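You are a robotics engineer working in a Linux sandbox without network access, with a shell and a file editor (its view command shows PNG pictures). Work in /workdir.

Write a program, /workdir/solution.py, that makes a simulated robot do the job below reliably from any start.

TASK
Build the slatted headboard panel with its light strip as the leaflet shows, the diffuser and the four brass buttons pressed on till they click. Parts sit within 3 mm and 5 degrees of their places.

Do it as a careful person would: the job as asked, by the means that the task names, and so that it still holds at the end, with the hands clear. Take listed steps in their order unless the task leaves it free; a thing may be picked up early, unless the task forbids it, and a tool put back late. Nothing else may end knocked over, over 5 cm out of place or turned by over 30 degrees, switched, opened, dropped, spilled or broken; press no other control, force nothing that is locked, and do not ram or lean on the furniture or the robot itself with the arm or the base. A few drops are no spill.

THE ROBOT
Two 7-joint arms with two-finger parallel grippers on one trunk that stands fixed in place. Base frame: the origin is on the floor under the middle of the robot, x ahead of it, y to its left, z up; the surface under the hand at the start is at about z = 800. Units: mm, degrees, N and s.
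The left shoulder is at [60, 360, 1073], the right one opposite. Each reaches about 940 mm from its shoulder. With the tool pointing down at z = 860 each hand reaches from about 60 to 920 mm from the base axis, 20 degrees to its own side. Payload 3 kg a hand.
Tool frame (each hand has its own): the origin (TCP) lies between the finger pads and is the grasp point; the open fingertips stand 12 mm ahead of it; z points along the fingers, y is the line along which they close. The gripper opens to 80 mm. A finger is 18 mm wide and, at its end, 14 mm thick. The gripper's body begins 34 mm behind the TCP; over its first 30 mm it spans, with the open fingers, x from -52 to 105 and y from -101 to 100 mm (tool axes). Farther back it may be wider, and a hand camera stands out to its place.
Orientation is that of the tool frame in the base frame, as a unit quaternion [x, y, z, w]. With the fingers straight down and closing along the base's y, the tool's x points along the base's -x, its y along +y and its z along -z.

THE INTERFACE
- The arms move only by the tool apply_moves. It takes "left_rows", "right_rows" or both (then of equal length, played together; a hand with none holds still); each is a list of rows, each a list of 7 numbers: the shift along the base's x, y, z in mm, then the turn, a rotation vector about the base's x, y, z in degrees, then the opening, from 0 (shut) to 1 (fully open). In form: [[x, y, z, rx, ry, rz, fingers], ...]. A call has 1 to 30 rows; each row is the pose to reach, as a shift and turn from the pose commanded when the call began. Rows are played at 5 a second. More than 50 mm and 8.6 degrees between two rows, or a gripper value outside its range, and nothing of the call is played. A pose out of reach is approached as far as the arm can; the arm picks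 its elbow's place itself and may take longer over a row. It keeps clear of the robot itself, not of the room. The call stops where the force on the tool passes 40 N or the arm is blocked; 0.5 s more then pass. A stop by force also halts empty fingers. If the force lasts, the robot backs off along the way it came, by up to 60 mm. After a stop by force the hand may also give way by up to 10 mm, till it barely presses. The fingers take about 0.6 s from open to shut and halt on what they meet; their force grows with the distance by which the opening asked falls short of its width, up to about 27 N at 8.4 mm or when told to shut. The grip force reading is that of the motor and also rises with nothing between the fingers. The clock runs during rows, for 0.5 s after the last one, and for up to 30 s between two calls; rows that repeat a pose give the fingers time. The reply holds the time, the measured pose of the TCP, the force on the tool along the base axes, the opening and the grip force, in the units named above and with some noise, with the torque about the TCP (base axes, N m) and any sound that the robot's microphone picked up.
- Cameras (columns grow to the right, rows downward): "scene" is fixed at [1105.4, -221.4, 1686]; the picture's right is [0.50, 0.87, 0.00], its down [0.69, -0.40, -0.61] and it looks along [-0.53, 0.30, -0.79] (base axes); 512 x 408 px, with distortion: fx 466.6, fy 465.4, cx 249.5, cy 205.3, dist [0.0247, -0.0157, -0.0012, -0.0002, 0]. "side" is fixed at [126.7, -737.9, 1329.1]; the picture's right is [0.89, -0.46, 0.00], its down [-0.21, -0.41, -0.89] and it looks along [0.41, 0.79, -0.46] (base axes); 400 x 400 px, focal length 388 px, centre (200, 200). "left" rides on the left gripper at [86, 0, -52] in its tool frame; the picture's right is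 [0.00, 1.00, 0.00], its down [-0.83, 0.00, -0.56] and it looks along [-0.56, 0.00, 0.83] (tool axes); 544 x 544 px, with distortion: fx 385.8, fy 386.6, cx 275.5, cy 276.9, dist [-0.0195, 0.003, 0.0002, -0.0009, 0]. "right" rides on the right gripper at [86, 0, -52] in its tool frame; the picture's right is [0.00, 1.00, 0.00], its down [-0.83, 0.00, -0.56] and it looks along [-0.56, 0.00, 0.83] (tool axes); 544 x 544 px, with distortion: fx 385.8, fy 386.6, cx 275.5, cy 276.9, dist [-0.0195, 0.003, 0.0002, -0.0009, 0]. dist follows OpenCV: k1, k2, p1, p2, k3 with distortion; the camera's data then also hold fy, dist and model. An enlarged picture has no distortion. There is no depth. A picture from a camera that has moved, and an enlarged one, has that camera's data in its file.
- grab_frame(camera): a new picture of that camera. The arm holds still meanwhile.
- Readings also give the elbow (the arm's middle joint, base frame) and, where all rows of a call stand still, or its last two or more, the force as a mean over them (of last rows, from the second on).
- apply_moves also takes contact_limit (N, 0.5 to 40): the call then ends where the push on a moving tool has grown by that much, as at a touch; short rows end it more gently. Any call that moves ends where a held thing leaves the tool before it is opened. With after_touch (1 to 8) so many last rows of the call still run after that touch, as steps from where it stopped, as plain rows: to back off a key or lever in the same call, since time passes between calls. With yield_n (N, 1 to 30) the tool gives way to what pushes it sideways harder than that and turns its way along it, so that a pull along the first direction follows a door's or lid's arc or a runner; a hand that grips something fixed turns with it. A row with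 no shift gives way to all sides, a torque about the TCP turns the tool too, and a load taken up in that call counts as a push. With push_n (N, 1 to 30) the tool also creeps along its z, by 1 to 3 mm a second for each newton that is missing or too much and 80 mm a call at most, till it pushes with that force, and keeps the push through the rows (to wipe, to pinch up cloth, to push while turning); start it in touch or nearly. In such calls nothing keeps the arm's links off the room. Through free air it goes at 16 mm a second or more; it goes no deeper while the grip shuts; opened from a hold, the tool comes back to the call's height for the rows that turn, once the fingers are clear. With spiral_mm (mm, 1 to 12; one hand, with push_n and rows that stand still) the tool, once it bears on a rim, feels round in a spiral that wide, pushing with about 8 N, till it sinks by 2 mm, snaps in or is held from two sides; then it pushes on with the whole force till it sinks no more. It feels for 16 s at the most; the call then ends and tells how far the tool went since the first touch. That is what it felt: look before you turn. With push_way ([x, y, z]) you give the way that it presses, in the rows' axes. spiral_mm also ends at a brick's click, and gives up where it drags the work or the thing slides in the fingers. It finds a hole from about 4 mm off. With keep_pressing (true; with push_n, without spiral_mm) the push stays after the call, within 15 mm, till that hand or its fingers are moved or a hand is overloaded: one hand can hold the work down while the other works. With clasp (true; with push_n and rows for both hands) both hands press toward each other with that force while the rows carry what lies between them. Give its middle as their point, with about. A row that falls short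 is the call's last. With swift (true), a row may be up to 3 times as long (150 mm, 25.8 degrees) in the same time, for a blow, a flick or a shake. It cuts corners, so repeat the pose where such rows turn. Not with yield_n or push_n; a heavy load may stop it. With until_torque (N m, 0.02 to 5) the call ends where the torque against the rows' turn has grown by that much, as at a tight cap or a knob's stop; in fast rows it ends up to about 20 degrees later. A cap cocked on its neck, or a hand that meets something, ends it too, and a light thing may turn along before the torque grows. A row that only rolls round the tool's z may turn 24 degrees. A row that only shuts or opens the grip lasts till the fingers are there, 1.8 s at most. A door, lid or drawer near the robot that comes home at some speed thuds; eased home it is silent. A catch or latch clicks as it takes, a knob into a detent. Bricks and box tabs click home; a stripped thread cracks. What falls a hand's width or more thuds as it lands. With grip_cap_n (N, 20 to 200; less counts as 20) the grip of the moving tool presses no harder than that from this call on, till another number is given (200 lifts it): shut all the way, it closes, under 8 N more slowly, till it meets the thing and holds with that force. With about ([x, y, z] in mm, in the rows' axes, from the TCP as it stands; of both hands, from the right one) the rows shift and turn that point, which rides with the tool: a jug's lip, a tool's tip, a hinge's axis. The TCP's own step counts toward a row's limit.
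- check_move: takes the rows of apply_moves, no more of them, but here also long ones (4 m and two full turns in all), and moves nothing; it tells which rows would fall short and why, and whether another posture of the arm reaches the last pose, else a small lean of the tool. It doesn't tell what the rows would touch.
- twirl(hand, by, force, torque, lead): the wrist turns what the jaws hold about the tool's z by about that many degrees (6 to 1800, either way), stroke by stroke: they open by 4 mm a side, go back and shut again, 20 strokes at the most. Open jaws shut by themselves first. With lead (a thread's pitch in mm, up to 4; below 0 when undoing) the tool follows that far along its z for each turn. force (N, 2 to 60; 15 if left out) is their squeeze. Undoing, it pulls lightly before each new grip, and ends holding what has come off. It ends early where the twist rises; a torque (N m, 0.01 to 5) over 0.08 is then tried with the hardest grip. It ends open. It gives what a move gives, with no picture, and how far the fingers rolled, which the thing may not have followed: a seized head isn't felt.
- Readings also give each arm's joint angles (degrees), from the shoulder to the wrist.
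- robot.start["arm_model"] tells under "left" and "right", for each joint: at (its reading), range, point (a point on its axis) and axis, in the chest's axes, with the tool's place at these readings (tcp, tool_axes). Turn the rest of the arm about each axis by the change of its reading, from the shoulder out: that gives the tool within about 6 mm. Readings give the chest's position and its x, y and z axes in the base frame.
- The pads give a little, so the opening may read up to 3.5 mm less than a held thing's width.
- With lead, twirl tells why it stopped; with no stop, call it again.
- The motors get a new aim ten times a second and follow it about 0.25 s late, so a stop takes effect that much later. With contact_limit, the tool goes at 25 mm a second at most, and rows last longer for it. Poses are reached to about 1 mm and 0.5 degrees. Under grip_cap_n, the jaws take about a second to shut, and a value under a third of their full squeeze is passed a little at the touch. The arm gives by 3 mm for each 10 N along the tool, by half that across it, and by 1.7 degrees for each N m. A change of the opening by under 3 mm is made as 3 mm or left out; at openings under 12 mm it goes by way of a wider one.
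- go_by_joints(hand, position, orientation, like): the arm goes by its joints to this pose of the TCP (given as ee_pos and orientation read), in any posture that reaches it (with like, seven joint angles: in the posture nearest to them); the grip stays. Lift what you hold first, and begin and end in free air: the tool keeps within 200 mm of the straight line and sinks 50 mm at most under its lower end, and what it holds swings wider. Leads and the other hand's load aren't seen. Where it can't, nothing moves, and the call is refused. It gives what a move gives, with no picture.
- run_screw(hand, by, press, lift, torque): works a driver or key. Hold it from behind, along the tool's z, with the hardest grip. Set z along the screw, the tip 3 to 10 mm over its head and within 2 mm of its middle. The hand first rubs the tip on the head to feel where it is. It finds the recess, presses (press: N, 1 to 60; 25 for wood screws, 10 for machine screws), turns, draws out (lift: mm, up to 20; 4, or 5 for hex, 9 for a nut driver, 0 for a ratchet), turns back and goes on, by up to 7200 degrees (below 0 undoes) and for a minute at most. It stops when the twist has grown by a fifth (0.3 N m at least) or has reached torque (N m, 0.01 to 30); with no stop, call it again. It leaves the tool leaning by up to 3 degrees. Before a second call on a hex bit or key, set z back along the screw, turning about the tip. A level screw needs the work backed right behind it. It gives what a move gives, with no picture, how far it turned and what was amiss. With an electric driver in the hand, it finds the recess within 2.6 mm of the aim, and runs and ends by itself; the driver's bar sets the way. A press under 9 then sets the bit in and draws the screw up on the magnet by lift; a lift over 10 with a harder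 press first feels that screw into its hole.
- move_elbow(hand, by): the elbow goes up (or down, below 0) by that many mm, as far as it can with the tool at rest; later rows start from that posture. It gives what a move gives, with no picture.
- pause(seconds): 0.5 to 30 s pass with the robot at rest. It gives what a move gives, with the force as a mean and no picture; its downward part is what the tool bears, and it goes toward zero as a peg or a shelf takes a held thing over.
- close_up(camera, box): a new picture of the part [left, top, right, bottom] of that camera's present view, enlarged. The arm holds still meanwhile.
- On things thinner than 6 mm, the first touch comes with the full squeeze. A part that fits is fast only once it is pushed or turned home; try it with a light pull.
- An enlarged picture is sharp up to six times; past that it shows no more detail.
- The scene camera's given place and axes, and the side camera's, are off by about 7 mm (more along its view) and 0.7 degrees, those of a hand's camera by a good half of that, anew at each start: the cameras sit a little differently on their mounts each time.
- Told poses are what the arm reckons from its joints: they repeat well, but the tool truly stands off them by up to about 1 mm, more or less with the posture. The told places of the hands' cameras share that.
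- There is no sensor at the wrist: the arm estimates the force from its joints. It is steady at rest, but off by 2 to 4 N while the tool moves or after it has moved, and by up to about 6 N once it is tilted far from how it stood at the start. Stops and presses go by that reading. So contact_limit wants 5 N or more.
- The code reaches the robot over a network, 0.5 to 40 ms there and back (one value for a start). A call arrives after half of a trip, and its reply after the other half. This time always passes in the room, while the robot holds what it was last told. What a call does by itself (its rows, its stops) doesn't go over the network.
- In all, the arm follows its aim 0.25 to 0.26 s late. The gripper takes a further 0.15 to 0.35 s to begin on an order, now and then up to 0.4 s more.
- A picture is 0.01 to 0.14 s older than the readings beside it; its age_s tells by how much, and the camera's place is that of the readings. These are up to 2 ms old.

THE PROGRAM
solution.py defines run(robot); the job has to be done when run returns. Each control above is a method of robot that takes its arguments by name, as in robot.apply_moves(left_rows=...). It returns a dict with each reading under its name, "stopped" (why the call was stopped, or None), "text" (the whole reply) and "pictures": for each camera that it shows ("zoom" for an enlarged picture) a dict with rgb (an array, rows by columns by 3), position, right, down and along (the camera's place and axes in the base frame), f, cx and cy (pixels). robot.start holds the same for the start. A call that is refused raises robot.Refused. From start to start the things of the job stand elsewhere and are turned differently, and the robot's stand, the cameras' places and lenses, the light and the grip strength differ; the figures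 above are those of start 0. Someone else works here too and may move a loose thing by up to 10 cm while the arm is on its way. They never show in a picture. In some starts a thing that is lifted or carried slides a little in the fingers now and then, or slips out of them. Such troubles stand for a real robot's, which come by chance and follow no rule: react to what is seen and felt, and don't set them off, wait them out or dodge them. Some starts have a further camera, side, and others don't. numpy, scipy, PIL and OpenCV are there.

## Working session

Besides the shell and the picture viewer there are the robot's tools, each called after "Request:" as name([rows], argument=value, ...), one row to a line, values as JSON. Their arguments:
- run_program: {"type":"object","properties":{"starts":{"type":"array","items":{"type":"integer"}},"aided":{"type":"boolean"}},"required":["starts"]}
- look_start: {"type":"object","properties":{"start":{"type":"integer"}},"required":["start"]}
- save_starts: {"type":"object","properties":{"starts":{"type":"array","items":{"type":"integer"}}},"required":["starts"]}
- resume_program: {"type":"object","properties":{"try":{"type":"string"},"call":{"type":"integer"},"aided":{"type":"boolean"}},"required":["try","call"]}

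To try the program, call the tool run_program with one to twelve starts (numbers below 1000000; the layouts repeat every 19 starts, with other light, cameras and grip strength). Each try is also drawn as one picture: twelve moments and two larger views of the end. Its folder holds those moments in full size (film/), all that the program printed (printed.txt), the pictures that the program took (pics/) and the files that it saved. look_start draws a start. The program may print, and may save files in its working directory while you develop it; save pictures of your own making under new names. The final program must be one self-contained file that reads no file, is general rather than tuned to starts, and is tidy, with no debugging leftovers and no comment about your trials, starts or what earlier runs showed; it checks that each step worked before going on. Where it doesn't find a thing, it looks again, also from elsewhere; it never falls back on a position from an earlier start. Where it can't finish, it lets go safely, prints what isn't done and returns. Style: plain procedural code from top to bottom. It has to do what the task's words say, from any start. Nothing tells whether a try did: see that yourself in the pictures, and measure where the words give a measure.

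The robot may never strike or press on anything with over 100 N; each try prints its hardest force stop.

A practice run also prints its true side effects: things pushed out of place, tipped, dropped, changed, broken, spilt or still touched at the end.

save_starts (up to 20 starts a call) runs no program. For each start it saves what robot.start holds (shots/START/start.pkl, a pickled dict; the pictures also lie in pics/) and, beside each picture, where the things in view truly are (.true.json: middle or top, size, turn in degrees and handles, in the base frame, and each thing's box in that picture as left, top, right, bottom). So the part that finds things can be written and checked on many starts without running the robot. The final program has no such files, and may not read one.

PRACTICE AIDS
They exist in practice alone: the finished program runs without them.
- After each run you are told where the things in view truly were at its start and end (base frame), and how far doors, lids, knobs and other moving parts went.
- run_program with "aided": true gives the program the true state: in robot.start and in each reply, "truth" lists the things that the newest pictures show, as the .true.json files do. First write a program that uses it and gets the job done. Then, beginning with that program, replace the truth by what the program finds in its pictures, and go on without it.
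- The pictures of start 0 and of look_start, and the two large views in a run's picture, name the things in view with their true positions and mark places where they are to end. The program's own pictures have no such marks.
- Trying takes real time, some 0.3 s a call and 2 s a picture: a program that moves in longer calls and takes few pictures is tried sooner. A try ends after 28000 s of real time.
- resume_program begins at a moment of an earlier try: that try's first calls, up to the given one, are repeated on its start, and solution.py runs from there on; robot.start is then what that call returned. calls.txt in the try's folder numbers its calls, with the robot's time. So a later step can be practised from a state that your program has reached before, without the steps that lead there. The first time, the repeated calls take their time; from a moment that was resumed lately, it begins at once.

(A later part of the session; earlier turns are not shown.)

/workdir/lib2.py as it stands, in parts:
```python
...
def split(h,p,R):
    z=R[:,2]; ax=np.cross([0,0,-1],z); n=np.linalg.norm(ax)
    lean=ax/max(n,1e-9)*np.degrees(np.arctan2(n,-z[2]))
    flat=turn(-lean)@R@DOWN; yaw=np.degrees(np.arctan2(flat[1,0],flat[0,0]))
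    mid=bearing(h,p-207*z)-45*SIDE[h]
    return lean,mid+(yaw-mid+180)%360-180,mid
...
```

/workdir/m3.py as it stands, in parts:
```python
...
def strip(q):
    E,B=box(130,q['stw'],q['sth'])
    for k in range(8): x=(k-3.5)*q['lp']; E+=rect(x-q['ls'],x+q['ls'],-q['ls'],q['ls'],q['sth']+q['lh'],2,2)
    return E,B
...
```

```bash
cd /workdir; sed -n '/step 11/,$p' runs/013_start41/log.txt | cut -c1-260; echo; echo =======19; sed -n '/step 4/,$p' runs/013_start19/log.txt | cut -c1-260
```

```text
[281] ==== step 11 rail cpu 110
[285] inspect rail [ -26.7 -308.7    5.2] yaw -176.7 tilt 88.3 clarity 0.67
[287] pick rail right cost 0.0 play 16 hold [-54.    -0.     8.16] pitch 90.0 fix [-0.04 -0.06 -0.66] 0.14 support 0.45 66
[291] inspect rail [ -28.5 -371.6    7.7] yaw -0.0 tilt 1.2 clarity 0.94
[293] pick rail right cost 0.6 play 16 hold [-40.   0.  19.] pitch 0.0 fix [-0.43  0.3  -0.41] 0.13 support 0.9 90
[296]   gap 31.6
[299]   hold change [ 0.32 -0.82 -0.01] [0.18 0.14 0.12] merit 0.75 9
[300]   hover miss [ 0.14 -0.01]
[301]   lowered [-0.03 -0.72 -1.74] [0.1, -4.0, 0.9] False
[307]   seated rail [-0.75 -1.52  0.35] [-0.08 -0.28  0.18] 0.92
[307] ==== step 12 rail cpu 148
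[311] inspect rail [ -26.1 -308.9    6. ] yaw -176.8 tilt 88.1 clarity 0.64
[313] pick rail right cost 0.0 play 16 hold [-54.     0.     8.16] pitch 90.0 fix [ 0.16  0.04 -1.09] 0.26 support 0.49 66
[317] inspect rail [ -26.3 -308.9    5.5] yaw -176.7 tilt 88.0 clarity 0.66
[319] pick rail right cost 0.0 play 16 hold [-54.     0.     8.16] pitch 90.0 fix [-0.07 -0.02 -0.84] 0.14 support 0.48 66
[323] inspect rail [ -26.5 -308.9    5.5] yaw -176.7 tilt 88.0 clarity 0.67
[325] pick rail right cost 0.0 play 16 hold [-54.     0.     8.16] pitch 90.0 fix [-0.26  0.14 -1.14] 0.17 support 0.47 66
[329] inspect rail [ -27.4 -302.7    0.6] yaw 3.3 tilt 73.1 clarity 0.91
[331] pick rail right cost 8.0 play 16 hold [-54.    0.   16.8] pitch 90.0 fix [ 0.39  0.79 -0.29] 0.17 support 0.99 72
[334]   gap 37.7
[337]   hold not seen 0.0
[337] aside rail [-165.  120.    4.] 90.0
[339]   hold not seen 0.0
[341]   lowered [-0.46  0.91  0.7 ] [0.3, 0.0, 0.8] False
[347] inspect rail [-159.1  120.5    4.5] yaw 89.4 tilt 87.3 clarity 0.73
[349] pick rail right cost 0.0 play 16 hold [-54.    -0.     8.16] pitch 90.0 fix [-0.27 -0.18 -1.17] 0.17 support 0.71 66
[352]   gap 39.8
[355]   hold not seen 0.0
[355] aside rail [-165.  120.    4.] 90.0
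[357]   hold not seen 0.0
[359]   lowered [-0.19 -0.13  8.7 ] [-0.6, -0.7, 1.8] True
[365] inspect rail [-160.1  120.7    3.5] yaw 89.2 tilt 87.1 clarity 0.75
[367] pick rail right cost 0.0 play 16 hold [-54.     0.     8.16] pitch 90.0 fix [-0.06 -0.14 -1.  ] 0.14 support 0.67 66
[370]   gap 40.1
[373]   hold not seen 0.0
[373] aside rail [-165.  120.    4.] 90.0
[375]   hold not seen 0.0
[377]   lowered [0.22 0.13 7.57] [-0.8, -1.6, 2.2] True
[383] inspect rail [-159.   120.4    3.5] yaw 89.5 tilt 87.2 clarity 0.74
[385] pick rail right cost 0.0 play 16 hold [-54.     0.     8.16] pitch 90.0 fix [ 0.19 -0.33 -0.93] 0.14 support 0.66 65
[388]   gap 39.8
[391]   hold not seen 0.0
[391] aside rail [-165.  120.    4.] 90.0
[393]   hold not seen 0.0
[395]   lowered [0.52 0.51 8.09] [-1.0, 0.2, 0.6] True
[402] inspect rail [-159.1  120.4    4.5] yaw 89.5 tilt 87.4 clarity 0.75
[404] pick rail right cost 0.0 play 16 hold [-54.     0.     8.16] pitch 90.0 fix [ 0.42 -0.52 -1.75] 0.34 support 0.7 66
[407]   gap 39.8
[410]   hold not seen 0.0
[410] aside rail [-165.  120.    4.] 90.0
[412]   hold not seen 0.0
[414]   lowered [0.08 0.21 8.85] [0.2, 0.4, 0.7] True
[420] inspect rail [-159.5  119.9    3.7] yaw 89.2 tilt 87.1 clarity 0.75
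[422] pick rail right cost 0.0 play 16 hold [-54.     0.     8.16] pitch 90.0 fix [ 0.09 -0.33 -1.11] 0.13 support 0.66 64
[425]   gap 39.4
[428]   hold not seen 0.0
[428] aside rail [-165.  120.    4.] 90.0
[430]   hold not seen 0.0
[432]   lowered [-0.39  0.09  8.2 ] [0.9, -0.4, 1.3] True
[438] inspect rail [-159.7  120.2    4.1] yaw 89.5 tilt 87.3 clarity 0.74
[440] pick rail right cost 0.0 play 16 hold [-54.    -0.     8.16] pitch 90.0 fix [-0.6  -0.38 -1.26] 0.37 support 0.7 66
[443]   gap 39.8
[446]   hold not seen 0.0
[446] aside rail [-165.  120.    4.] 90.0
[449]   hold not seen 0.0
[451]   lowered [0.02 0.45 8.25] [-0.6, -1.3, 0.9] True
[454] ==== step 12 rail cpu 226

=======19
[129] ==== step 4 diffuser cpu 70
[133] inspect diffuser [-157.6  -88.1   -8. ] yaw 90.0 tilt 0.6 clarity 0.91
[135] pick diffuser left cost 13.4 play 16 hold [-18.    0.    9.5] pitch 0.0 fix [0.01 0.18 0.9 ] 0.42 support 0.99 82
[138]   gap 19.2
[141]   hold change [ 0.21 -0.05 -0.05] [ 0.28 -0.53  0.12] merit 0.94 1.2
[144]   hover miss [ 0.23 -0.65]
[145]   lowered [ 0.75 -0.35  4.91] [0.0, -0.6, 1.6] True
[146]   felt [0.26 3.9  0.65] [-0.1, -2.2, -0.9] stopped in row 2 (left hand): it sank and bears again, or is held from two sides; the commanded pose is now the measured one ["left joints allow a turn about the tool's z of: [270.0, -130.0]", 'the left tool wen
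[151]   SOUND ['heard: snap']
[151]   press 16 -0.21 [0.0, -1.4, -0.4]
[156]   seated diffuser [ 0.33  2.82 -0.45] [ 0.17  0.07 -0.18] 0.9
[165] scan oak(-56,274|0.91) oak(144,300|0.88) wal(45,274|0.88) oak(-107,274|0.84) wal(-159,274|0.84) oak(-5,274|0.77) rai(-28,-371|0.95) rai(-28,-310|0.89) but(88,-471|0.77) but(166,-305|0.79) but(-103,-473|0.72) but(-45,-415|0.77)
[169] scan oak(-56,274|0.91) oak(144,300|0.88) wal(45,274|0.88) oak(-107,274|0.84) wal(-159,274|0.84) oak(-5,274|0.77) rai(-28,-371|0.95) rai(-28,-310|0.89) but(88,-471|0.77) but(166,-305|0.79) but(-103,-473|0.72) but(-45,-415|0.77)
[174] scan oak(-56,274|0.91) oak(144,300|0.88) wal(45,274|0.88) oak(-107,274|0.84) wal(-159,274|0.84) oak(-5,274|0.77) rai(-28,-371|0.95) rai(-28,-310|0.89) but(88,-471|0.77) but(166,-305|0.79) but(-103,-473|0.72) but(-45,-415|0.77)
[178] scan oak(-56,274|0.91) oak(144,300|0.88) wal(45,274|0.88) oak(-107,274|0.84) wal(-159,274|0.84) oak(-5,274|0.77) rai(-28,-371|0.95) rai(-28,-310|0.89) but(88,-471|0.77) but(166,-305|0.79) but(-103,-473|0.72) but(-45,-415|0.77)
[183] scan oak(-56,274|0.91) oak(144,300|0.88) wal(45,274|0.88) oak(-107,274|0.84) wal(-159,274|0.84) oak(-5,274|0.77) rai(-28,-371|0.95) rai(-28,-310|0.89) but(88,-471|0.77) but(166,-305|0.79) but(-103,-473|0.72) but(-45,-415|0.77)
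[187] scan oak(-56,274|0.91) oak(144,300|0.88) wal(45,274|0.88) oak(-107,274|0.84) wal(-159,274|0.84) oak(-5,274|0.77) rai(-28,-371|0.95) rai(-28,-310|0.89) but(88,-471|0.77) but(166,-305|0.79) but(-103,-473|0.72) but(-45,-415|0.77)
[192] scan oak(-56,274|0.91) oak(144,300|0.88) wal(45,274|0.88) oak(-107,274|0.84) wal(-159,274|0.84) oak(-5,274|0.77) rai(-28,-371|0.95) rai(-28,-310|0.89) but(88,-471|0.77) but(166,-305|0.79) but(-103,-473|0.72) but(-45,-415|0.77)
[196] scan oak(-56,274|0.91) oak(144,300|0.88) wal(45,274|0.88) oak(-107,274|0.84) wal(-159,274|0.84) oak(-5,274|0.77) rai(-28,-371|0.95) rai(-28,-310|0.89) but(88,-471|0.77) but(166,-305|0.79) but(-103,-473|0.72) but(-45,-415|0.77)
[198] UNWIND right [44.9, 39.4, -59.3, 82.6, 37.0, 89.1, 15.0] [8.4, 6.1, -5.8, 112.1, 7.7, 72.6, 31.1] (np.float64(0.4346090375300818), np.float64(0.23319780478310423))
[203] scan oak(-56,274|0.91) oak(144,300|0.88) wal(45,274|0.88) oak(-107,274|0.84) wal(-159,274|0.84) oak(-5,274|0.77) rai(-28,-371|0.95) rai(-28,-310|0.89) but(88,-471|0.77) but(166,-305|0.79) but(-103,-473|0.72) but(-45,-415|0.77)
[207] scan oak(-56,274|0.91) oak(144,300|0.88) wal(45,274|0.88) oak(-107,274|0.84) wal(-159,274|0.84) oak(-5,274|0.77) rai(-28,-371|0.95) rai(-28,-310|0.89) but(88,-471|0.77) but(166,-305|0.79) but(-103,-473|0.72) but(-45,-415|0.77)
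[211] scan oak(-56,274|0.91) oak(144,300|0.88) wal(45,274|0.88) oak(-107,274|0.84) wal(-159,274|0.84) oak(-5,274|0.77) rai(-28,-371|0.95) rai(-28,-310|0.89) but(88,-471|0.77) but(166,-305|0.79) but(-103,-473|0.72) but(-45,-415|0.77)
[215] scan oak(-56,274|0.91) oak(144,300|0.88) wal(45,274|0.88) oak(-107,274|0.84) wal(-159,274|0.84) oak(-5,274|0.77) rai(-28,-371|0.95) rai(-28,-310|0.89) but(88,-471|0.77) but(166,-305|0.79) but(-103,-473|0.72) but(-45,-415|0.77)
[216] ==== step 4 diffuser cpu 82
```

View /workdir/runs/013_start45/film.png

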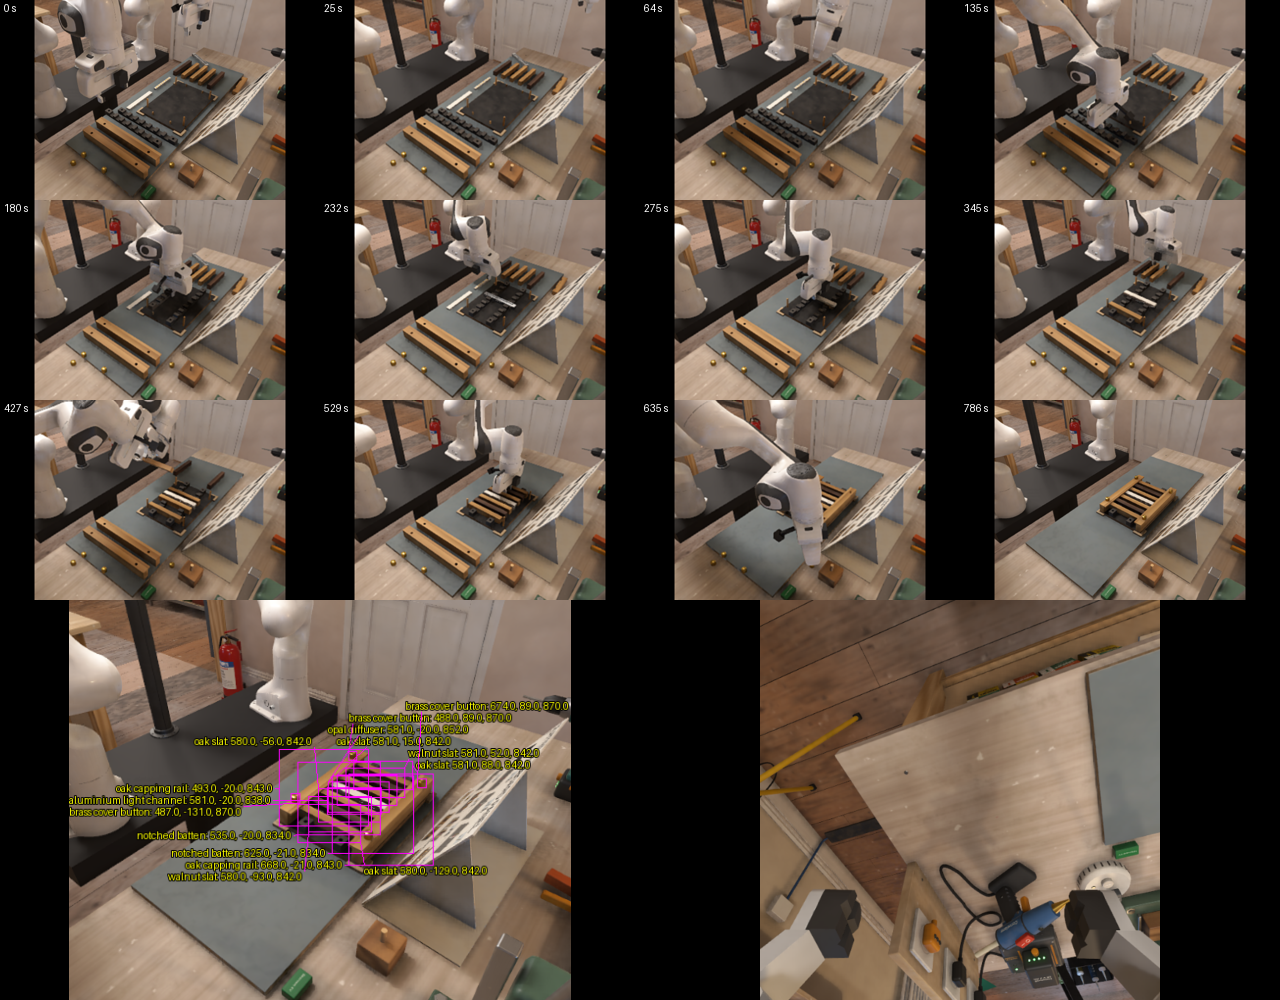

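```bash
cd /workdir; sed -n '/step 0/,/step 2/p' runs/013_start41/log.txt | cut -c1-200;  sed -n '/step 0/,/step 2/p' runs/013_start19/log.txt | cut -c1-200; grep felt runs/013_start19/log.txt; echo ======37; sed -n '/step 2/,$p' runs/013_start37/log.txt | grep -v "] scan" | cut -c1-230
```

```text
[43] ==== step 0 batten cpu 62
[47] inspect batten [ -27.5 -200.1   -1.3] yaw 0.0 tilt 0.3 clarity 0.78
[49] pick batten left cost 0.73 play 16 hold [-18.   0.   5.] pitch 0.0 fix [-0.08  0.44  0.06] 0.13 support 0.73 302
[52]   gap 21.8
[55]   hold change [-0.4   0.04 -0.8 ] [-0.03  0.59 -0.22] merit 0.66 9
[57]   hover miss [ 0.3  -0.02]
[58]   lowered [0.05 0.1  1.13] [0.1, -0.9, 0.8] True
[64]   seated batten [-1.17 -0.5   0.2 ] [-0.12 -0.68 -0.11] 0.68
[64] ==== step 1 batten cpu 68
[68] inspect batten [ -27.4 -252.9   -1.1] yaw 0.0 tilt 0.2 clarity 0.79
[70] pick batten left cost 11.78 play 9 hold [-18.   0.   9.] pitch 0.0 fix [0.3  0.19 0.19] 0.21 support 0.75 317
[73]   gap 21.4
[76]   hold change [-0.85  0.02 -0.1 ] [-0.17 -0.17 -0.03] merit 0.73 9
[78]   hover miss [0.24 0.23]
[79]   lowered [-0.47  0.3   1.  ] [-0.6, -1.4, 1.3] True
[85]   seated batten [-0.22 -0.37  0.35] [ 0.02 -0.52 -0.03] 0.7
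[85] ==== step 2 channel cpu 75
[42] ==== step 0 batten cpu 53
[46] inspect batten [ -28.2 -200.    -1.2] yaw 0.0 tilt 0.5 clarity 0.79
[48] UNWIND right [-25.9, -18.2, 56.3, 120.3, 17.1, 72.7, 27.7] [35.1, -9.5, 0.9, 120.9, 1.5, 70.3, 40.0] (np.float64(0.6784927363114889), np.float64(0.16255523640462688))
[50] pick batten right cost 0.56 play 16 hold [-18.   0.   5.] pitch 0.0 fix [-0.57  0.19  0.46] 0.32 support 0.74 290
[53]   gap 21.6
[56]   hold change [ 1.04  0.33 -0.36] [0.01 0.15 0.1 ] merit 0.83 1.2
[59]   hover miss [-0.13 -0.13]
[60]   lowered [-0.03 -0.34  0.73] [-0.1, -0.2, 3.6] False
[66]   seated batten [-0.26 -0.24  0.94] [-0.1  -0.79 -0.11] 0.8
[66] ==== step 1 batten cpu 61
[70] inspect batten [ -28.1 -252.8   -1.6] yaw -0.0 tilt 0.3 clarity 0.85
[72] pick batten right cost 11.65 play 9 hold [-18.   0.   9.] pitch 0.0 fix [-0.46 -0.16  0.39] 0.19 support 0.71 303
[75]   gap 21.4
[78]   hold change [1.02 0.26 0.58] [-0.09  0.26 -0.47] merit 0.83 1.2
[79]   hover miss [-0.04  0.05]
[80]   lowered [0.35 0.87 0.87] [-0.6, -0.6, 2.5] False
[86]   seated batten [-0.09  0.91  0.98] [-0.18 -0.06  0.18] 0.79
[86] ==== step 2 channel cpu 65
[146]   felt [0.26 3.9  0.65] [-0.1, -2.2, -0.9] stopped in row 2 (left hand): it sank and bears again, or is held from two sides; the commanded pose is now the measured one ["left joints allow a turn about the tool's z of: [270.0, -130.0]", 'the left tool went since the first touch: [-0.6, 3.9, -4.6]', 'stopped in row 2 (left hand): it sank and bears again, or is held from two sides; the commanded pose is now the measured one']
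======37
[84] ==== step 2 channel cpu 87
[89] inspect channel [-79.2 476.2 -14.5] yaw 1.3 tilt 93.0 clarity 0.58
[92] pick channel left cost 17.65 play 16 hold [-66.   0.  15.] pitch 90.0 fix [-1.39  0.42  1.43] 0.6 support 0.78 137
[95]   gap 17.7
[98] UNWIND left [72.0, -37.1, -99.3, 145.3, -53.3, 44.2, -163.2] [0.2, -9.1, -21.4, 147.3, -0.9, 42.7, -199.1] (np.float64(0.3096989324610623), np.float64(0.09702260579556303))
[100]   hold change [ 0.91 -0.32  0.24] [-0.21 -0.73 -0.4 ] merit 0.71 9
[104] pick channel right cost 0 play 18 hold [-41.52  -0.    12.9 ] pitch 0.0 fix [ 1.27 -1.34 -0.05] 0.61 support 0.83 190
[107]   gap 19.6
[111] aside channel [ -30. -230.   -3.] 0.0
[113] UNWIND right [124.7, -75.0, -95.4, 136.5, -68.2, 31.6, -109.9] [-55.3, 72.5, 84.1, 136.9, -65.4, 29.5, -111.7] (np.float64(0.30600164027005206), np.float64(0.14882198102851352))
[115]   hold change [0.33 0.22 0.42] [ 0.8  -0.69  0.21] merit 0.76 9
[117]   lowered [0.69 0.25 0.29] [-1.4, -0.3, 5.7] False
[121] UNWIND right [-65.4, 50.6, 81.9, 140.1, -67.3, 55.4, -115.0] [42.2, -5.6, -22.1, 144.2, -3.1, 40.0, -157.4] (np.float64(0.2254625283893401), np.float64(0.3088813774874345))
[125] inspect channel [ -29.4 -230.7   -2.1] yaw -0.1 tilt 2.3 clarity 0.90
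[127] pick channel right cost 1.54 play 16 hold [-8.  0.  9.] pitch 0.0 fix [ 0.18  0.26 -0.64] 0.6 support 0.92 178
[130]   gap 19.6
[133]   hold change [ 0.29 -0.43  0.49] [ 0.49  0.52 -0.  ] merit 0.83 1.2
[136]   hover miss [0.29 0.  ]
[137]   lowered [-0.36  0.58 -0.08] [-1.3, 0.6, 3.4] False
[143]   seated channel [-0.51  0.42 -0.39] [ 0.64 -0.02 -0.01] 0.91
[143] ==== step 3 strip cpu 98
[147] inspect strip [-157.6   88.    -6.3] yaw 90.1 tilt 0.7 clarity 0.97
[149] pick strip right cost 3.61 play 16 hold [-15.    0.   12.8] pitch 0.0 fix [-0.18 -0.06  0.52] 0.11 support 0.98 130
[152]   gap 11.0
[155]   hold change [ 0.01 -0.07  0.43] [0.11 0.28 0.01] merit 0.84 1.2
[157]   hover miss [ 0.14 -0.01]
[158]   lowered [-0.26  0.91  0.19] [-2.0, -0.1, 3.9] False
[164]   seated strip [ 0.19  1.09 -0.55] [ 2.13 -0.15  0.22] 0.95
[164] ==== step 4 diffuser cpu 99
[168] inspect diffuser [-158.3  -87.9   -6.6] yaw 90.0 tilt 0.2 clarity 0.90
[171] pick diffuser left cost 7.5 play 16 hold [-8.   0.   9.5] pitch 0.0 fix [ 0.53 -0.88  0.07] 0.23 support 0.98 75
[174]   gap 19.6
[177]   hold change [ 0.54  0.42 -0.26] [-0.11  0.03  0.17] merit 0.92 1.2
[178]   hover miss [-0.05 -0.21]
[179]   lowered [ 0.2  -0.37  0.72] [-1.5, 0.3, 3.9] False
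[184]   SOUND ['heard: snap']
[184]   press 16 -0.08 [-0.8, 0.5, 0.7]
[189]   seated diffuser [ 0.45 -0.48 -0.3 ] [-0.69 -0.07 -0.13] 0.94
[189] ==== step 5 oak slat cpu 101
[193] inspect oak slat [ -5.6 274.9   2.3] yaw 90.0 tilt 1.3 clarity 0.78
[195] pick oak slat left cost 1.67 play 16 hold [-8.  -0.  13.5] pitch 0.0 fix [ 0.28 -0.41  0.05] 0.3 support 0.93 75
[198]   gap 19.4
[201]   hold change [ 0.2   0.03 -0.63] [ 0.56 -0.67  0.09] merit 0.82 1.2
[202]   hover miss [-0.13  0.35]
[203]   lowered [ 0.6  -0.65  9.08] [-1.8, 0.1, -0.9] True
[204]   felt [-1.42  2.61 -1.17] [-0.1, -0.6, 0.5] stopped in row 2 (left hand): it sank and bears again, or is held from two sides; the commanded pose is now the measured one ["left joints allow a turn about the tool's z of: [110
[210]   seated oak slat [-1.58  1.91 -0.74] [-1.43 -0.32  0.05] 0.9
[213]   press 10 -0.39 [-0.3, 0.1, 0.7]
[218]   seated oak slat [-1.61  1.81 -0.58] [-1.61 -0.25  0.05] 0.9
[222] inspect oak slat [ -25.9 -106.5   19.1] yaw 0.1 tilt 2.5 clarity 0.59
[224] pick oak slat left cost 1.58 play 16 hold [-8.   0.  13.5] pitch 0.0 fix [ 0.48  0.19 -0.24] 0.22 support 0.71 66
[227]   gap 19.6
[230]   hold not seen 0.37
[230] aside oak slat [ -30.  -230.     1.5] 0.0
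[232]   hold not seen 0.35
[234]   lowered [0.75 0.1  0.81] [0.4, -0.4, 3.3] False
[240] inspect oak slat [-56.6 274.8   2.1] yaw 90.0 tilt 1.2 clarity 0.79
[242] pick oak slat left cost 2.51 play 16 hold [-8.   0.  13.5] pitch 0.0 fix [ 0.24 -0.54  0.13] 0.47 support 0.93 75
[245]   gap 19.4
[248]   hold change [ 0.26 -0.13 -0.16] [ 0.44 -0.51  0.02] merit 0.85 1.2
[249]   hover miss [-0.08 -0.07]
[250]   lowered [0.63 0.03 9.44] [-1.2, 0.0, 0.3] True
[251]   felt [-1.22  2.71 -0.59] [-0.5, 1.0, 1.7] stopped in row 2 (left hand): it sank and bears again, or is held from two sides; the commanded pose is now the measured one ["left joints allow a turn about the tool's z of: [110.
[257]   seated oak slat [-1.67  2.03 -0.39] [-1.64 -0.22  0.1 ] 0.9
[261] inspect oak slat [  -5.7 -231.6    2. ] yaw 0.1 tilt 2.4 clarity 0.86
[265] inspect oak slat [  -5.6 -231.1    2.3] yaw 0.0 tilt 1.0 clarity 0.78
[267] pick oak slat left cost 1.62 play 16 hold [-8.  -0.  13.5] pitch 0.0 fix [-0.01  0.08 -0.22] 0.33 support 0.7 75
[270]   gap 19.4
[273]   hold change [ 0.31 -0.21 -0.14] [ 0.93 -0.58 -0.15] merit 0.76 9
[275] SHORT left [   8. -108.   49.] 9.82 0.41 None [30.8, 26.0, 15.3, 113.7, -9.0, 40.8, -128.6] 118.9
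[279]   hover miss [ 1.24 -1.  ]
[280]   lowered [ 1.71 -0.2  16.96] [-2.2, 0.0, -0.3] True
[281]   felt [ 2.53  2.7  16.64] [-3.0, 1.4, 6.7] None ["left joints allow a turn about the tool's z of: [110.0, -290.0]", 'the left tool went since the first touch: [0.8, 2.9, -0.1]', 'stops so far: 1, the hardest at 40 N']
[283] SHORT left [  10. -105.   69.] 4.48 0.84 None [28.3, 25.5, 17.6, 113.9, -9.8, 41.7, -128.3] 125.32
[285]   hold change [0.09 0.43 9.52] [-0.66  0.23  0.1 ] merit 0.75 9
[287] SHORT left [   8. -108.   40.] 8.6 0.6 None [29.3, 27.3, 17.0, 113.8, -11.6, 39.8, -126.6] 117.23
[291] SHORT left [   8. -108.   40.] 4.63 0.17 None [29.4, 28.1, 16.9, 113.2, -11.9, 40.3, -126.6] 117.23
[291]   hover miss [ 1.2  -0.94]
[292]   lowered [ 1.51 -1.21 21.24] [-2.1, -1.3, 2.7] True
[293]   felt [-0.28 -1.92 20.82] [3.9, 5.9, 6.4] None ["left joints allow a turn about the tool's z of: [110.0, -290.0]", 'the left tool went since the first touch: [-1.7, -0.8, -0.3]', 'stops so far: 2, the hardest at 43 N']
[295] SHORT left [   7. -110.   59.] 5.08 0.74 None [28.0, 26.8, 19.1, 113.5, -12.8, 41.3, -125.4] 124.37
[297]   hold change [-0.63  0.02  5.44] [-0.19  0.28  0.01] merit 0.74 9
[299] SHORT left [   8. -108.   34.] 9.8 0.52 None [27.4, 28.4, 18.8, 113.1, -13.0, 40.5, -125.6] 115.3
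[303]   hover miss [ 0.84 -0.48]
[304]   lowered [ 0.64 -0.47 13.64] [-1.0, -1.4, 0.9] True
[305]   felt [-0.76  2.92 13.92] [0.1, -2.2, 0.1] stopped in row 2 (left hand): it sank and bears again, or is held from two sides; the commanded pose is now the measured one ["left joints allow a turn about the tool's z of: [110.
[308]   hold change [ 0.17 -0.04 13.59] [-0.62  0.76  0.12] merit 0.8 9
[309] SHORT left [   8. -108.   21.] 20.26 0.66 stopped in row 4 (left hand): the force on the tool passed its limit at 40 N (the readings are from after the stop); the commanded pose is now the measured one [27.2, 28.7, 19.2, 113
[310] SHORT left [   8. -108.   22.] 13.66 0.53 stopped in row 3 (left hand): the force on the tool passed its limit at 40 N (the readings are from after the stop); the commanded pose is now the measured one [27.1, 29.2, 19.1, 113
[312] SHORT left [   8. -108.   21.] 14.24 0.94 None [27.0, 29.4, 19.2, 113.5, -16.1, 38.4, -124.2] 110.58
[312]   hover miss [ 2.71 -0.23]
[313]   lowered [ 2.71 -1.02 31.38] [-3.3, 0.6, 5.0] True
[314]   felt [ 0.2   1.72 21.58] [-1.1, 0.4, 2.6] stopped in row 2 (left hand): it sank and bears again, or is held from two sides; the commanded pose is now the measured one ["left joints allow a turn about the tool's z of: [110.
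[315] NO SPARE PLACE
[322] inspect oak slat [ -18.1 -110.9   31. ] yaw 2.0 tilt 20.1 clarity 0.51
[324] pick oak slat left cost 1.58 play 16 hold [-8.   0.  13.5] pitch 0.0 fix [ 0.85 -0.56  0.21] 0.15 support 0.22 142
[332] inspect oak slat [-107.7  274.6    2. ] yaw 90.0 tilt 1.2 clarity 0.80
[335] pick oak slat right cost 7.42 play 16 hold [-8.  -0.  13.5] pitch 0.0 fix [ 0.61 -1.65 -0.09] 0.38 support 0.94 76
[338]   gap 19.4
[341] SHORT right [  -8. -108.   69.] 11.28 0.53 None [22.2, 7.6, 12.0, 137.4, -2.7, 34.6, 36.5] 100.94
[342] SHORT right [  -8. -108.   69.] 7.66 0.64 stopped in row 2 (right hand): the force on the tool passed its limit at 40 N (the readings are from after the stop); the commanded pose is now the measured one [22.1, 7.9, 11.9, 137
[342] aside oak slat [ -30.  -230.     1.5] 0.0
[344]   hold change [-1.31 -0.52  9.6 ] [ 0.09  0.5  -0.06] merit 0.8 9
[347]   lowered [ 0.48  0.54 -0.01] [-2.7, -0.7, 4.9] False
[353] inspect oak slat [ -29.1 -229.6    2.1] yaw 0.2 tilt 0.2 clarity 0.81
[355] pick oak slat right cost 1.61 play 16 hold [-8.   0.  13.5] pitch 0.0 fix [ 0.14  0.48 -0.04] 0.48 support 0.73 75
[358]   gap 19.4
[361] SHORT right [   8. -108.   70.] 10.71 0.44 None [36.8, 9.4, -3.3, 134.5, 0.5, 35.8, -146.9] 104.41
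[364]   hold change [-0.35 -0.32 15.13] [-0.27  0.42  0.17] merit 0.84 9
[365] SHORT right [   8. -108.   35.] 27.71 0.44 stopped in row 3 (right hand): the force on the tool passed its limit at 41 N (the readings are from after the stop); the commanded pose is now the measured one [40.3, 11.3, -6.7, 1
[366] SHORT right [   8. -108.   36.] 17.05 0.68 stopped in row 3 (right hand): the force on the tool passed its limit at 40 N (the readings are from after the stop); the commanded pose is now the measured one [39.7, 12.9, -6.0, 1
[368] SHORT right [   8. -108.   35.] 16.86 0.93 None [39.5, 13.1, -5.9, 135.1, 2.8, 30.7, -148.8] 88.12
[368]   hover miss [3.34 2.69]
[369]   lowered [ 3.75  2.99 33.14] [-1.9, -0.7, 4.4] True
[370]   felt [ 4.06  6.01 33.15] [-3.7, 0.8, 8.6] None ["right joints allow a turn about the tool's z of: [300.0, -70.0]", 'the right tool went since the first touch: [0.0, 3.3, 0.0]', 'stops so far: 9, the hardest at 46 N']
[374]   hold not seen 0.26
[374] aside oak slat [ -30.  -230.     1.5] 0.0
[377]   hold not seen 0.28
[379]   lowered [ 0.03 -0.1   7.48] [-1.7, -0.1, 0.4] True
[385] inspect oak slat [ -30.9 -233.5    3.2] yaw -0.1 tilt 0.3 clarity 0.55
[387] pick oak slat right cost 1.39 play 16 hold [-8.  -0.  13.5] pitch 0.0 fix [-1.11  1.55 -0.09] 0.49 support 0.46 75
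[392] inspect oak slat [190.1 293.1  -3.2] yaw 169.1 tilt 4.9 clarity 0.78
[394] pick oak slat left cost 43.43 play 16 hold [ 5.97  0.   30.91] pitch 36.0 fix [-0.09 -0.85 -0.49] 0.19 support 0.72 63
[396] SHORT left [170. 298.  40.] 11.27 0.91 None [163.8, -22.9, -164.2, 136.8, -12.8, -9.4, -181.3] 33.49
[400] UNWIND left [158.2, -19.8, -158.4, 137.4, -11.9, -5.8, -182.3] [33.9, -12.8, -36.3, 165.0, -14.7, -4.0, -179.8] (np.float64(0.8338631770602697), np.float64(0.32456919539319834))
[404] inspect oak slat [190.  292.8  -3.2] yaw 169.2 tilt 5.0 clarity 0.77
[407] pick oak slat left cost 43.34 play 16 hold [ 5.97  0.   30.91] pitch 36.0 fix [-0.08 -0.7  -0.48] 0.16 support 0.76 63
[410]   gap 19.4
[414] UNWIND left [163.7, -20.6, -159.2, 137.4, 11.9, -7.9, -201.8] [29.4, -11.9, -30.2, 165.5, -11.9, -5.7, -180.7] (np.float64(0.45104647251117463), np.float64(0.19908638003001417))
[416]   hold change [ 0.01  0.11 -0.31] [-0.   -0.17 -0.1 ] merit 0.76 9
[418] SHORT left [ -24. -108.   57.] 7.97 0.51 None [-64.2, -41.7, 119.4, 132.5, 16.4, 8.1, -127.7] 84.09
[420]   hover miss [-0.16 -0.73]
[421]   lowered [-0.5   0.14 16.59] [-1.8, 0.8, 2.1] True
[422]   felt [-0.51  2.72 16.4 ] [-0.9, 0.1, 6.8] None ["left joints allow a turn about the tool's z of: [140.0, -280.0]", 'the left tool went since the first touch: [-0.3, 3.0, 0.0]', 'stops so far: 9, the hardest at 46 N']
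[426] UNWIND left [-63.4, -39.7, 117.5, 133.5, 11.3, 9.1, -125.2] [85.5, 12.7, -36.1, 129.7, -52.9, 26.0, -82.8] (np.float64(0.31216191209961236), np.float64(0.2784675098909802))
[428]   hold change [-0.    0.11  9.86] [ 0.04  0.39 -0.09] merit 0.83 5
[430] SHORT left [ -24. -108.   48.] 9.14 0.55 None [83.8, 24.1, -35.8, 127.8, -57.7, 16.8, -72.9] 82.89
[434]   hover miss [-0.4 -1.2]
[435]   lowered [-0.21  0.57 15.99] [0.0, 1.8, 1.8] True
[436]   felt [-4.19 -1.32 15.76] [0.0, 2.6, 6.3] None ["left joints allow a turn about the tool's z of: [140.0, -280.0]", 'the left tool went since the first touch: [-3.7, -0.9, 0.0]', 'stops so far: 9, the hardest at 46 N']
[440]   hold not seen 0.34
[440] aside oak slat [-165.  -120.     1.5] 0.0
[442]   hold not seen 0.0
[444]   lowered [ 0.18 -0.32 -2.05] [0.3, 0.9, -0.3] False
[447] ==== step 5 oak slat cpu 175
```

```bash
cd /workdir; sed -n '/step 13/,$p' runs/013_start20/log.txt | grep -v "] scan" | cut -c1-230; echo ======; grep -h -E "felt|SHORT|POOR|LOST|not seen|NO " runs/013_start{20,45,23}/log.txt | cut -c1-200
```

```text
[378] ==== step 13 button cpu 150
[382] inspect button [ 144.7 -248.3  -16. ] yaw 0.0 tilt 1.2 clarity 0.84
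[384] pick button right cost 62.54 play 9 hold [-9.94  0.   14.33] pitch 46.93 fix [-0.71  0.7   0.09] 0.0 support 0.8 36
[387]   gap 14.5
[388] SHORT right [ 140. -249.   46.] 40.81 0.14 stopped in row 2 (right hand): the force on the tool passed its limit at 40 N (the readings are from after the stop); the commanded pose is now the measured one [-68.0, 65.7, 64.3, 
[388] LOST button [ 144.76 -247.49  -12.08] 0.0
[392] UNWIND right [-69.5, 59.6, 67.5, 129.8, -142.4, 23.7, -96.5] [-98.4, 49.2, 91.6, 154.2, -134.1, 23.2, -96.1] (np.float64(0.48513490381364693), np.float64(0.2662994670076298))
[396] UNWIND right [-54.2, 24.7, 73.4, 107.5, -29.5, 78.7, -14.9] [16.6, -10.0, -3.5, 131.4, -7.4, 69.0, -27.8] (np.float64(0.6707194152100496), np.float64(0.16156160244660508))
[402] inspect button [ 144.5 -247.8  -15.4] yaw 0.0 tilt 0.6 clarity 0.83
[404] pick button right cost 17.24 play 16 hold [-1.75  0.   13.04] pitch 11.47 fix [-0.94  0.36 -0.28] 0.0 support 0.83 48
[407]   gap 16.6
[410]   hold change [ 0.33 -0.11  1.03] [0.22 5.66 0.  ] merit 0.77 9
[412]   hover miss [-0.    0.15]
[413]   lowered [-0.4   0.05  7.93] [-0.4, 2.5, -0.6] True
[414]   SOUND ['heard: snap']
[414]   felt [-0.21 -0.76  1.81] [0.2, -0.7, -0.4] stopped in row 2 (right hand): it sank and bears again, or is held from two sides; the commanded pose is now the measured one ["right joints allow a turn about the tool's z of: [1
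[420]   seated button [-0.25 -0.38  1.32] [ 0.6   0.19 -0.  ] 0.83
[420] ==== step 14 button cpu 159
[424] inspect button [ -13.  -469.2  -13.4] yaw -88.0 tilt 86.9 clarity 0.79
[426] pick button right cost 16.27 play 16 hold [1.78 0.   8.09] pitch 56.92 fix [0.79 0.69 0.13] 0.0 support 0.81 48
[429]   gap 16.8
[430] aside button [-165.  120.    0.] 9.0
[433]   lowered [-0.02  0.31 -1.4 ] [-0.6, 1.5, 1.1] False
[439] UNWIND right [0.0, 23.6, 63.0, 127.1, -30.6, 48.0, -13.0] [48.1, 7.6, 14.1, 127.5, -4.7, 47.2, -30.9] (np.float64(0.6889570289878424), np.float64(0.3173292696826333))
[441] inspect button [-165.3  120.7   -2.4] yaw -0.0 tilt 0.8 clarity 0.88
[443] pick button right cost 0.46 play 16 hold [0.   0.   8.52] pitch 0.81 fix [-0.35  0.14 -0.29] 0.0 support 0.86 49
[446]   gap 16.6
[449]   hold change [ 1.67 -0.28 -0.73] [ 0.03 -5.61  0.  ] merit 0.85 5
[451]   hover miss [0.08 0.15]
[452]   lowered [-0.22  0.45  1.96] [-0.6, -0.1, 4.0] True
[457]   SOUND ['heard: snap']
[457]   press 16 -0.22 [-0.4, 1.4, 1.3]
[462]   seated button [-0.12 -0.38  1.05] [ 0.71 -0.42  0.  ] 0.79
[462] ==== step 15 button cpu 167
[466] inspect button [ 104.6 -489.3  -15.5] yaw -0.0 tilt 0.5 clarity 0.84
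[468] pick button right cost 0.65 play 16 hold [0.   0.   8.51] pitch 0.53 fix [-0.3   0.68 -0.14] 0.0 support 0.8 49
[475] inspect button [ 104.5 -489.4  -16. ] yaw 0.0 tilt 0.8 clarity 0.84
[477] pick button right cost 0.63 play 16 hold [0.   0.   8.52] pitch 0.79 fix [-0.2   0.75 -0.03] 0.0 support 0.87 49
[484] inspect button [ 103.5 -489.7  -16.2] yaw -0.0 tilt 0.8 clarity 0.86
[486] pick button right cost 0.64 play 16 hold [-0.   -0.    8.52] pitch 0.84 fix [-0.37  0.34  0.05] 0.0 support 0.72 49
[493] inspect button [ 103.1 -489.5  -15.2] yaw -0.0 tilt 0.9 clarity 0.83
[495] pick button right cost 0.68 play 16 hold [0.   0.   8.52] pitch 0.93 fix [-0.    0.16 -0.16] 0.0 support 0.79 49
[503] inspect button [ 103.4 -489.7  -15.8] yaw 0.0 tilt 0.7 clarity 0.85
[505] pick button right cost 0.67 play 16 hold [0.   0.   8.52] pitch 0.68 fix [-0.15  0.56  0.12] 0.0 support 0.77 49
[513] inspect button [ 103.4 -489.6  -15.6] yaw 0.0 tilt 0.7 clarity 0.86
[515] pick button right cost 0.69 play 16 hold [-0.    0.    8.52] pitch 0.7 fix [ 0.04 -0.19 -0.14] 0.0 support 0.83 49
[522] inspect button [ 103.4 -489.8  -15.3] yaw -0.0 tilt 0.8 clarity 0.84
[524] pick button right cost 0.27 play 16 hold [0.   0.   8.52] pitch 0.8 fix [-0.12  0.21 -0.12] 0.0 support 0.9 49
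[531] inspect button [ 103.3 -489.7  -15.5] yaw 0.0 tilt 1.1 clarity 0.84
[533] pick button right cost 0.32 play 16 hold [0.   0.   8.53] pitch 1.09 fix [-0.81  0.52 -0.22] 0.0 support 0.75 49
[540] inspect button [ 103.5 -489.8  -16.1] yaw -0.0 tilt 0.9 clarity 0.87
[542] pick button right cost 0.6 play 16 hold [0.   0.   8.52] pitch 0.87 fix [-0.18  0.85 -0.1 ] 0.0 support 0.85 50
[549] inspect button [ 103.2 -489.6  -15.6] yaw 0.0 tilt 1.0 clarity 0.86
[551] pick button right cost 0.69 play 16 hold [-0.    0.    8.53] pitch 1.03 fix [0.28 0.2  0.15] 0.0 support 0.84 49
[555] ==== step 15 button cpu 200
======
[172] SHORT left [ -5. 283.  60.] 2.22 0.17 stopped in row 4 (left hand): the held thing left the tool; the commanded pose is now the measured one [23.2, -0.2, -10.1, 152.3, -0.1, 26.8, -77.0] 81.86
[172] LOST oak slat [ -4.89 276.29  44.93] 0.0
[218]   felt [ 0.34 -0.32 -0.98] [-1.7, -0.7, 0.5] stopped in row 2 (left hand): it sank and bears again, or is held from two sides; the commanded pose is now the measured one ["left joints allow a tu
[235] SHORT left [-35.  36.  69.] 262.3 7.37 stopped in row 8 (left hand): the held thing left the tool; the commanded pose is now the measured one [12.4, 0.2, 9.9, 115.6, 0.4, 67.6, 15.2] 104.89
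[235] LOST oak slat [113.84 169.67 245.08] 0.0
[256]   felt [-2.33  1.61  2.3 ] [0.3, -2.2, 0.0] stopped in row 2 (left hand): it sank and bears again, or is held from two sides; the commanded pose is now the measured one ["left joints allow a tur
[262]   felt [-0.11  0.38  1.19] [-1.3, -1.0, 0.3] stopped in row 2 (left hand): it sank and bears again, or is held from two sides; the commanded pose is now the measured one ["left joints allow a tu
[330]   felt [-0.28 -0.68 -0.9 ] [0.7, 0.1, 2.1] stopped in row 2 (right hand): it sank and bears again, or is held from two sides; the commanded pose is now the measured one ["right joints allow a tu
[388] SHORT right [ 140. -249.   46.] 40.81 0.14 stopped in row 2 (right hand): the force on the tool passed its limit at 40 N (the readings are from after the stop); the commanded pose is now the mea
[388] LOST button [ 144.76 -247.49  -12.08] 0.0
[414]   felt [-0.21 -0.76  1.81] [0.2, -0.7, -0.4] stopped in row 2 (right hand): it sank and bears again, or is held from two sides; the commanded pose is now the measured one ["right joints allow a 
[149] SHORT left [ 1. -0. 84.] 13.08 0.43 None [32.8, 28.8, 3.6, 105.3, -2.2, 46.3, 37.4] 141.5
[251] SHORT right [ 42. 108.  69.] 41.59 5.48 None [163.6, -79.8, -92.1, 88.6, -77.7, 82.8, -108.0] 84.69
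[258]   felt [ 1.25 -1.67  0.83] [-0.8, 2.1, 3.5] stopped in row 2 (right hand): it sank and bears again, or is held from two sides; the commanded pose is now the measured one ["right joints allow a t
[408]   felt [-0.72 -3.55  2.97] [1.6, 2.9, 2.4] stopped in row 2 (right hand): it sank and bears again, or is held from two sides; the commanded pose is now the measured one ["right joints allow a tu
[59]   felt [-0.83 -1.26  1.  ] [4.5, -0.5, 1.1] stopped in row 2 (right hand): it sank and bears again, or is held from two sides; the commanded pose is now the measured one ["right joints allow a tu
[346]   felt [ 0.03  3.71 -0.64] [1.8, -1.7, 2.5] stopped in row 2 (right hand): it sank and bears again, or is held from two sides; the commanded pose is now the measured one ["right joints allow a t
[397]   felt [-0.49 -0.02  1.27] [3.2, -0.2, 0.1] stopped in row 2 (right hand): it sank and bears again, or is held from two sides; the commanded pose is now the measured one ["right joints allow a t
```

```bash
cd /workdir; for s in 41 45 20 19 23 37; do echo "== $s"; grep -E "calibrated" runs/013_start$s/log.txt | cut -c1-150; python - <<E
import re
hand=None
for l in open('runs/013_start$s/log.txt'):
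    m=re.search(r'pick (.*) (left|right) cost',l)
    if m: hand=m.group(2)
    if 'lowered' in l: low=l.split('lowered')[1].split(']')[0].strip()+']'
    if 'seated' in l: print('  ',hand[0],l.split('seated')[1].strip().split(']')[0]+']', ' low',low)
E
done | head -130
```

```text
== 41
[15] calibrated left 5 [ 3.41 -1.35 -0.8  -0.29 -0.1  -0.28  1.09  1.74 -0.02 -0.   -0.01  0.24] 0.19
[34] calibrated right 5 [-2.18 -3.61  4.55  0.15 -0.01 -0.05  0.59  1.8   0.43 -0.01  0.01  0.53] 0.15
   l batten [-1.17 -0.5   0.2 ]  low [0.05 0.1  1.13]
   l batten [-0.22 -0.37  0.35]  low [-0.47  0.3   1.]
   l channel [-0.53 -0.09  0.07]  low [-0.05 -0.4   0.23]
   r strip [-0.21 -0.03  0.37]  low [0.03 0.66 0.44]
   l diffuser [ 0.35 -0.69  0.32]  low [ 0.16 -0.32  0.84]
   l oak slat [ 0.51 -0.37  0.12]  low [ 0.91 -0.28 -0.13]
   l oak slat [ 0.34 -0.41 -0.37]  low [-0.2  -0.46 -0.89]
   l oak slat [-0.07 -1.17 -0.72]  low [ 0.43 -0.36 -0.18]
   l oak slat [-0.2  -1.29 -0.81]  low [-0.02  0.06  8.82]
   l walnut slat [ 0.06 -1.08 -0.09]  low [ 0.09 -0.77 -0.04]
   r walnut slat [-0.2  -0.4  -0.54]  low [ 0.26 -0.28  0.94]
   r rail [-0.75 -1.52  0.35]  low [-0.03 -0.72 -1.74]
== 45
[15] calibrated left 5 [-4.16 -0.67 -3.77  0.01 -0.32  0.58 -1.49 -7.14  0.86 -0.01 -0.   -0.58] 0.23
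[34] calibrated right 5 [-0.   -1.44 -6.31 -0.35 -0.14 -0.15 -1.98 -6.84  0.8  -0.01 -0.   -0.39] 0.15
   r batten [-0.25  0.34  0.98]  low [ 0.03 -0.05  1.13]
   r batten [0.13 0.2  0.24]  low [0.16 0.04 0.94]
   l channel [ 0.29 -0.13 -0.24]  low [0.51 0.36 0.63]
   l strip [-0.    0.44  0.34]  low [-0.07  0.14  0.55]
   l diffuser [ 0.6  -0.43  0.16]  low [ 0.5  -0.33  1.3]
   l oak slat [-0.1  -0.7  -1.96]  low [ 0.19  0.28 -0.06]
   l oak slat [-0.25 -0.43  0.75]  low [ 0.19  0.28 -0.06]
   l oak slat [-0.18  0.84 -0.53]  low [ 0.07 -0.09 -0.37]
   l oak slat [ 0.05 -0.44 -0.11]  low [ 0.49  0.08 -0.16]
   r oak slat [ 0.62 -1.29 -0.25]  low [0.77 0.04 9.95]
   l walnut slat [ 0.12 -0.47 -0.61]  low [ 0.65 -0.46 -0.47]
   l walnut slat [ 0.19 -0.52 -1.42]  low [ 0.63  0.4  -0.13]
   r rail [-0.05 -0.12  0.63]  low [ 0.36 -0.53 -1.41]
   r rail [ 1.04 -0.21 -0.84]  low [ 0.38 -0.53 -1.69]
   r button [ 0.36 -0.94  1.44]  low [ 0.15 -0.92  1.26]
   r button [ 0.92 -0.5   1.16]  low [ 0.2  -0.1   0.72]
   r button [ 0.97 -1.12  2.47]  low [-0.03 -0.05 12.47]
   r button [ 0.95 -0.94  1.4 ]  low [-0.03 -0.05 12.47]
   r button [ 0.97 -0.6   1.27]  low [0.54 0.53 1.82]
== 20
[15] calibrated left 5 [ 1.94 -0.9  -2.16 -0.27  0.06  0.06  1.15  2.42  0.35 -0.    0.   -0.  ] 0.19
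[34] calibrated right 5 [ 2.2   4.75 -2.38 -0.33 -0.07 -0.38  1.65  2.61 -0.29 -0.    0.01  0.19] 0.14
   r batten [0.39 0.33 0.26]  low [-0.13 -0.12  0.5]
   r batten [-0.03  0.55  0.85]  low [ 0.42 -0.18  1.15]
   l channel [ 0.14 -0.16 -0.49]  low [ 0.61  0.46 -0.17]
   l strip [ 0.09 -0.16 -0.09]  low [-0.19 -0.05  0.61]
   l diffuser [ 0.16  0.3  -0.07]  low [ 0.4  -0.06  0.69]
   l oak slat [ 0.34  0.7  -0.4 ]  low [ 0.07  0.51 -0.72]
   l oak slat [ 0.31  1.33 -0.18]  low [0.31 0.01 8.2]
   l oak slat [-0.75 -0.66 -1.03]  low [ 0.21  0.52 12.8]
   l oak slat [-0.43 -0.41 -0.62]  low [-0.73  0.04 -0.89]
   l walnut slat [-0.43 -0.19 -0.78]  low [-0.06 -0.24 -0.83]
   r walnut slat [-0.29 -0.31 -1.06]  low [ 0.3  -0.22  7.75]
   r rail [-1.27  0.24  0.62]  low [ 0.35 -0.12 -1.56]
   r rail [-0.13  0.43  0.35]  low [-0.42 -0.95 -1.59]
   r button [-0.25 -0.38  1.32]  low [-0.4   0.05  7.93]
   r button [-0.12 -0.38  1.05]  low [-0.22  0.45  1.96]
== 19
[15] calibrated left 5 [-3.36 -1.26 -2.78  0.39 -0.17  0.11 -4.58 -3.99 -0.39 -0.01  0.   -0.18] 0.17
[34] calibrated right 5 [-2.84 -3.35  2.68 -0.37  0.43  0.47 -4.37 -3.6   0.65 -0.01  0.    0.  ] 0.15
   r batten [-0.26 -0.24  0.94]  low [-0.03 -0.34  0.73]
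   r batten [-0.09  0.91  0.98]  low [0.35 0.87 0.87]
   l channel [ 0.4  -0.15 -0.75]  low [ 0.62 -0.07 -0.16]
   l strip [-0.31 -0.84  1.1 ]  low [-0.27 -0.39  0.34]
   l diffuser [ 0.33  2.82 -0.45]  low [ 0.75 -0.35  4.91]
== 23
[15] calibrated left 5 [-1.32 -0.25  0.94  0.44 -0.07 -0.25 -4.44 -1.83 -0.97  0.01 -0.02 -0.01] 0.26
[34] calibrated right 5 [ 4.97 -0.56  2.5   0.34  0.44  0.17 -5.84 -1.04  1.11 -0.    0.    0.2 ] 0.15
   r batten [-0.95 -0.64  0.81]  low [ 0.09  0.11 11.83]
   r batten [-0.36  0.04  0.91]  low [-0.37 -0.05  1.06]
   l channel [ 0.34 -0.19  0.1 ]  low [ 0.25 -0.17  0.46]
   l strip [-0.23 -0.3   0.72]  low [-0.13 -0.06  0.51]
   l diffuser [0.2  0.11 0.01]  low [0.33 0.21 1.33]
   l oak slat [ 0.61 -0.08  0.02]  low [ 0.38 -0.2   0.74]
   l oak slat [ 0.74 -0.   -0.03]  low [ 0.24  0.03 -0.28]
   l oak slat [ 0.45 -0.54  0.16]  low [ 0.35 -0.61  0.76]
   l oak slat [ 0.71 -0.24 -0.38]  low [ 0.29 -0.39  0.15]
   l walnut slat [-0.18 -0.6  -0.47]  low [ 0.45 -0.46 -0.17]
   l walnut slat [ 0.77  0.1  -0.34]  low [ 0.24 -0.04 -0.19]
   l rail [ 0.19 -0.06  1.03]  low [-0.14 -0.01 -1.78]
   r rail [0.25 0.79 0.64]  low [ 0.46  0.54 -1.51]
   r button [-0.36 -0.05  1.38]  low [0.13 0.31 7.56]
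   r button [-0.15 -0.36  1.08]  low [-0.04  0.56  1.38]
   r button [-0.62 -0.46  1.46]  low [0.01 0.03 7.08]
   r button [-0.21 -0.45  1.87]  low [ 0.7  -0.77  4.57]
== 37
[15] calibrated left 5 [ 0.35 -2.19 -1.57 -0.38 -0.11 -0.    1.27 -0.81 -0.32 -0.    0.01  0.02] 0.28
[34] calibrated right 5 [ 0.85 -0.8  -7.04 -0.38  0.11 -0.13  1.03 -0.91 -0.15 -0.   -0.    0.18] 0.14
   r batten [0.4  0.01 0.79]  low [0.35 0.08 0.77]
   r batten [0.1  0.42 0.59]  low [0.17 0.36 1.18]
   r channel [-0.51  0.42 -0.39]  low [-0.36  0.58 -0.08]
   r strip [ 0.19  1.09 -0.55]  low [-0.26  0.91  0.19]
   l diffuser [ 0.45 -0.48 -0.3 ]  low [ 0.2  -0.37  0.72]
   l oak slat [-1.58  1.91 -0.74]  low [ 0.6  -0.65  9.08]
   l oak slat [-1.61  1.81 -0.58]  low [ 0.6  -0.65  9.08]
   l oak slat [-1.67  2.03 -0.39]  low [0.63 0.03 9.44]
```

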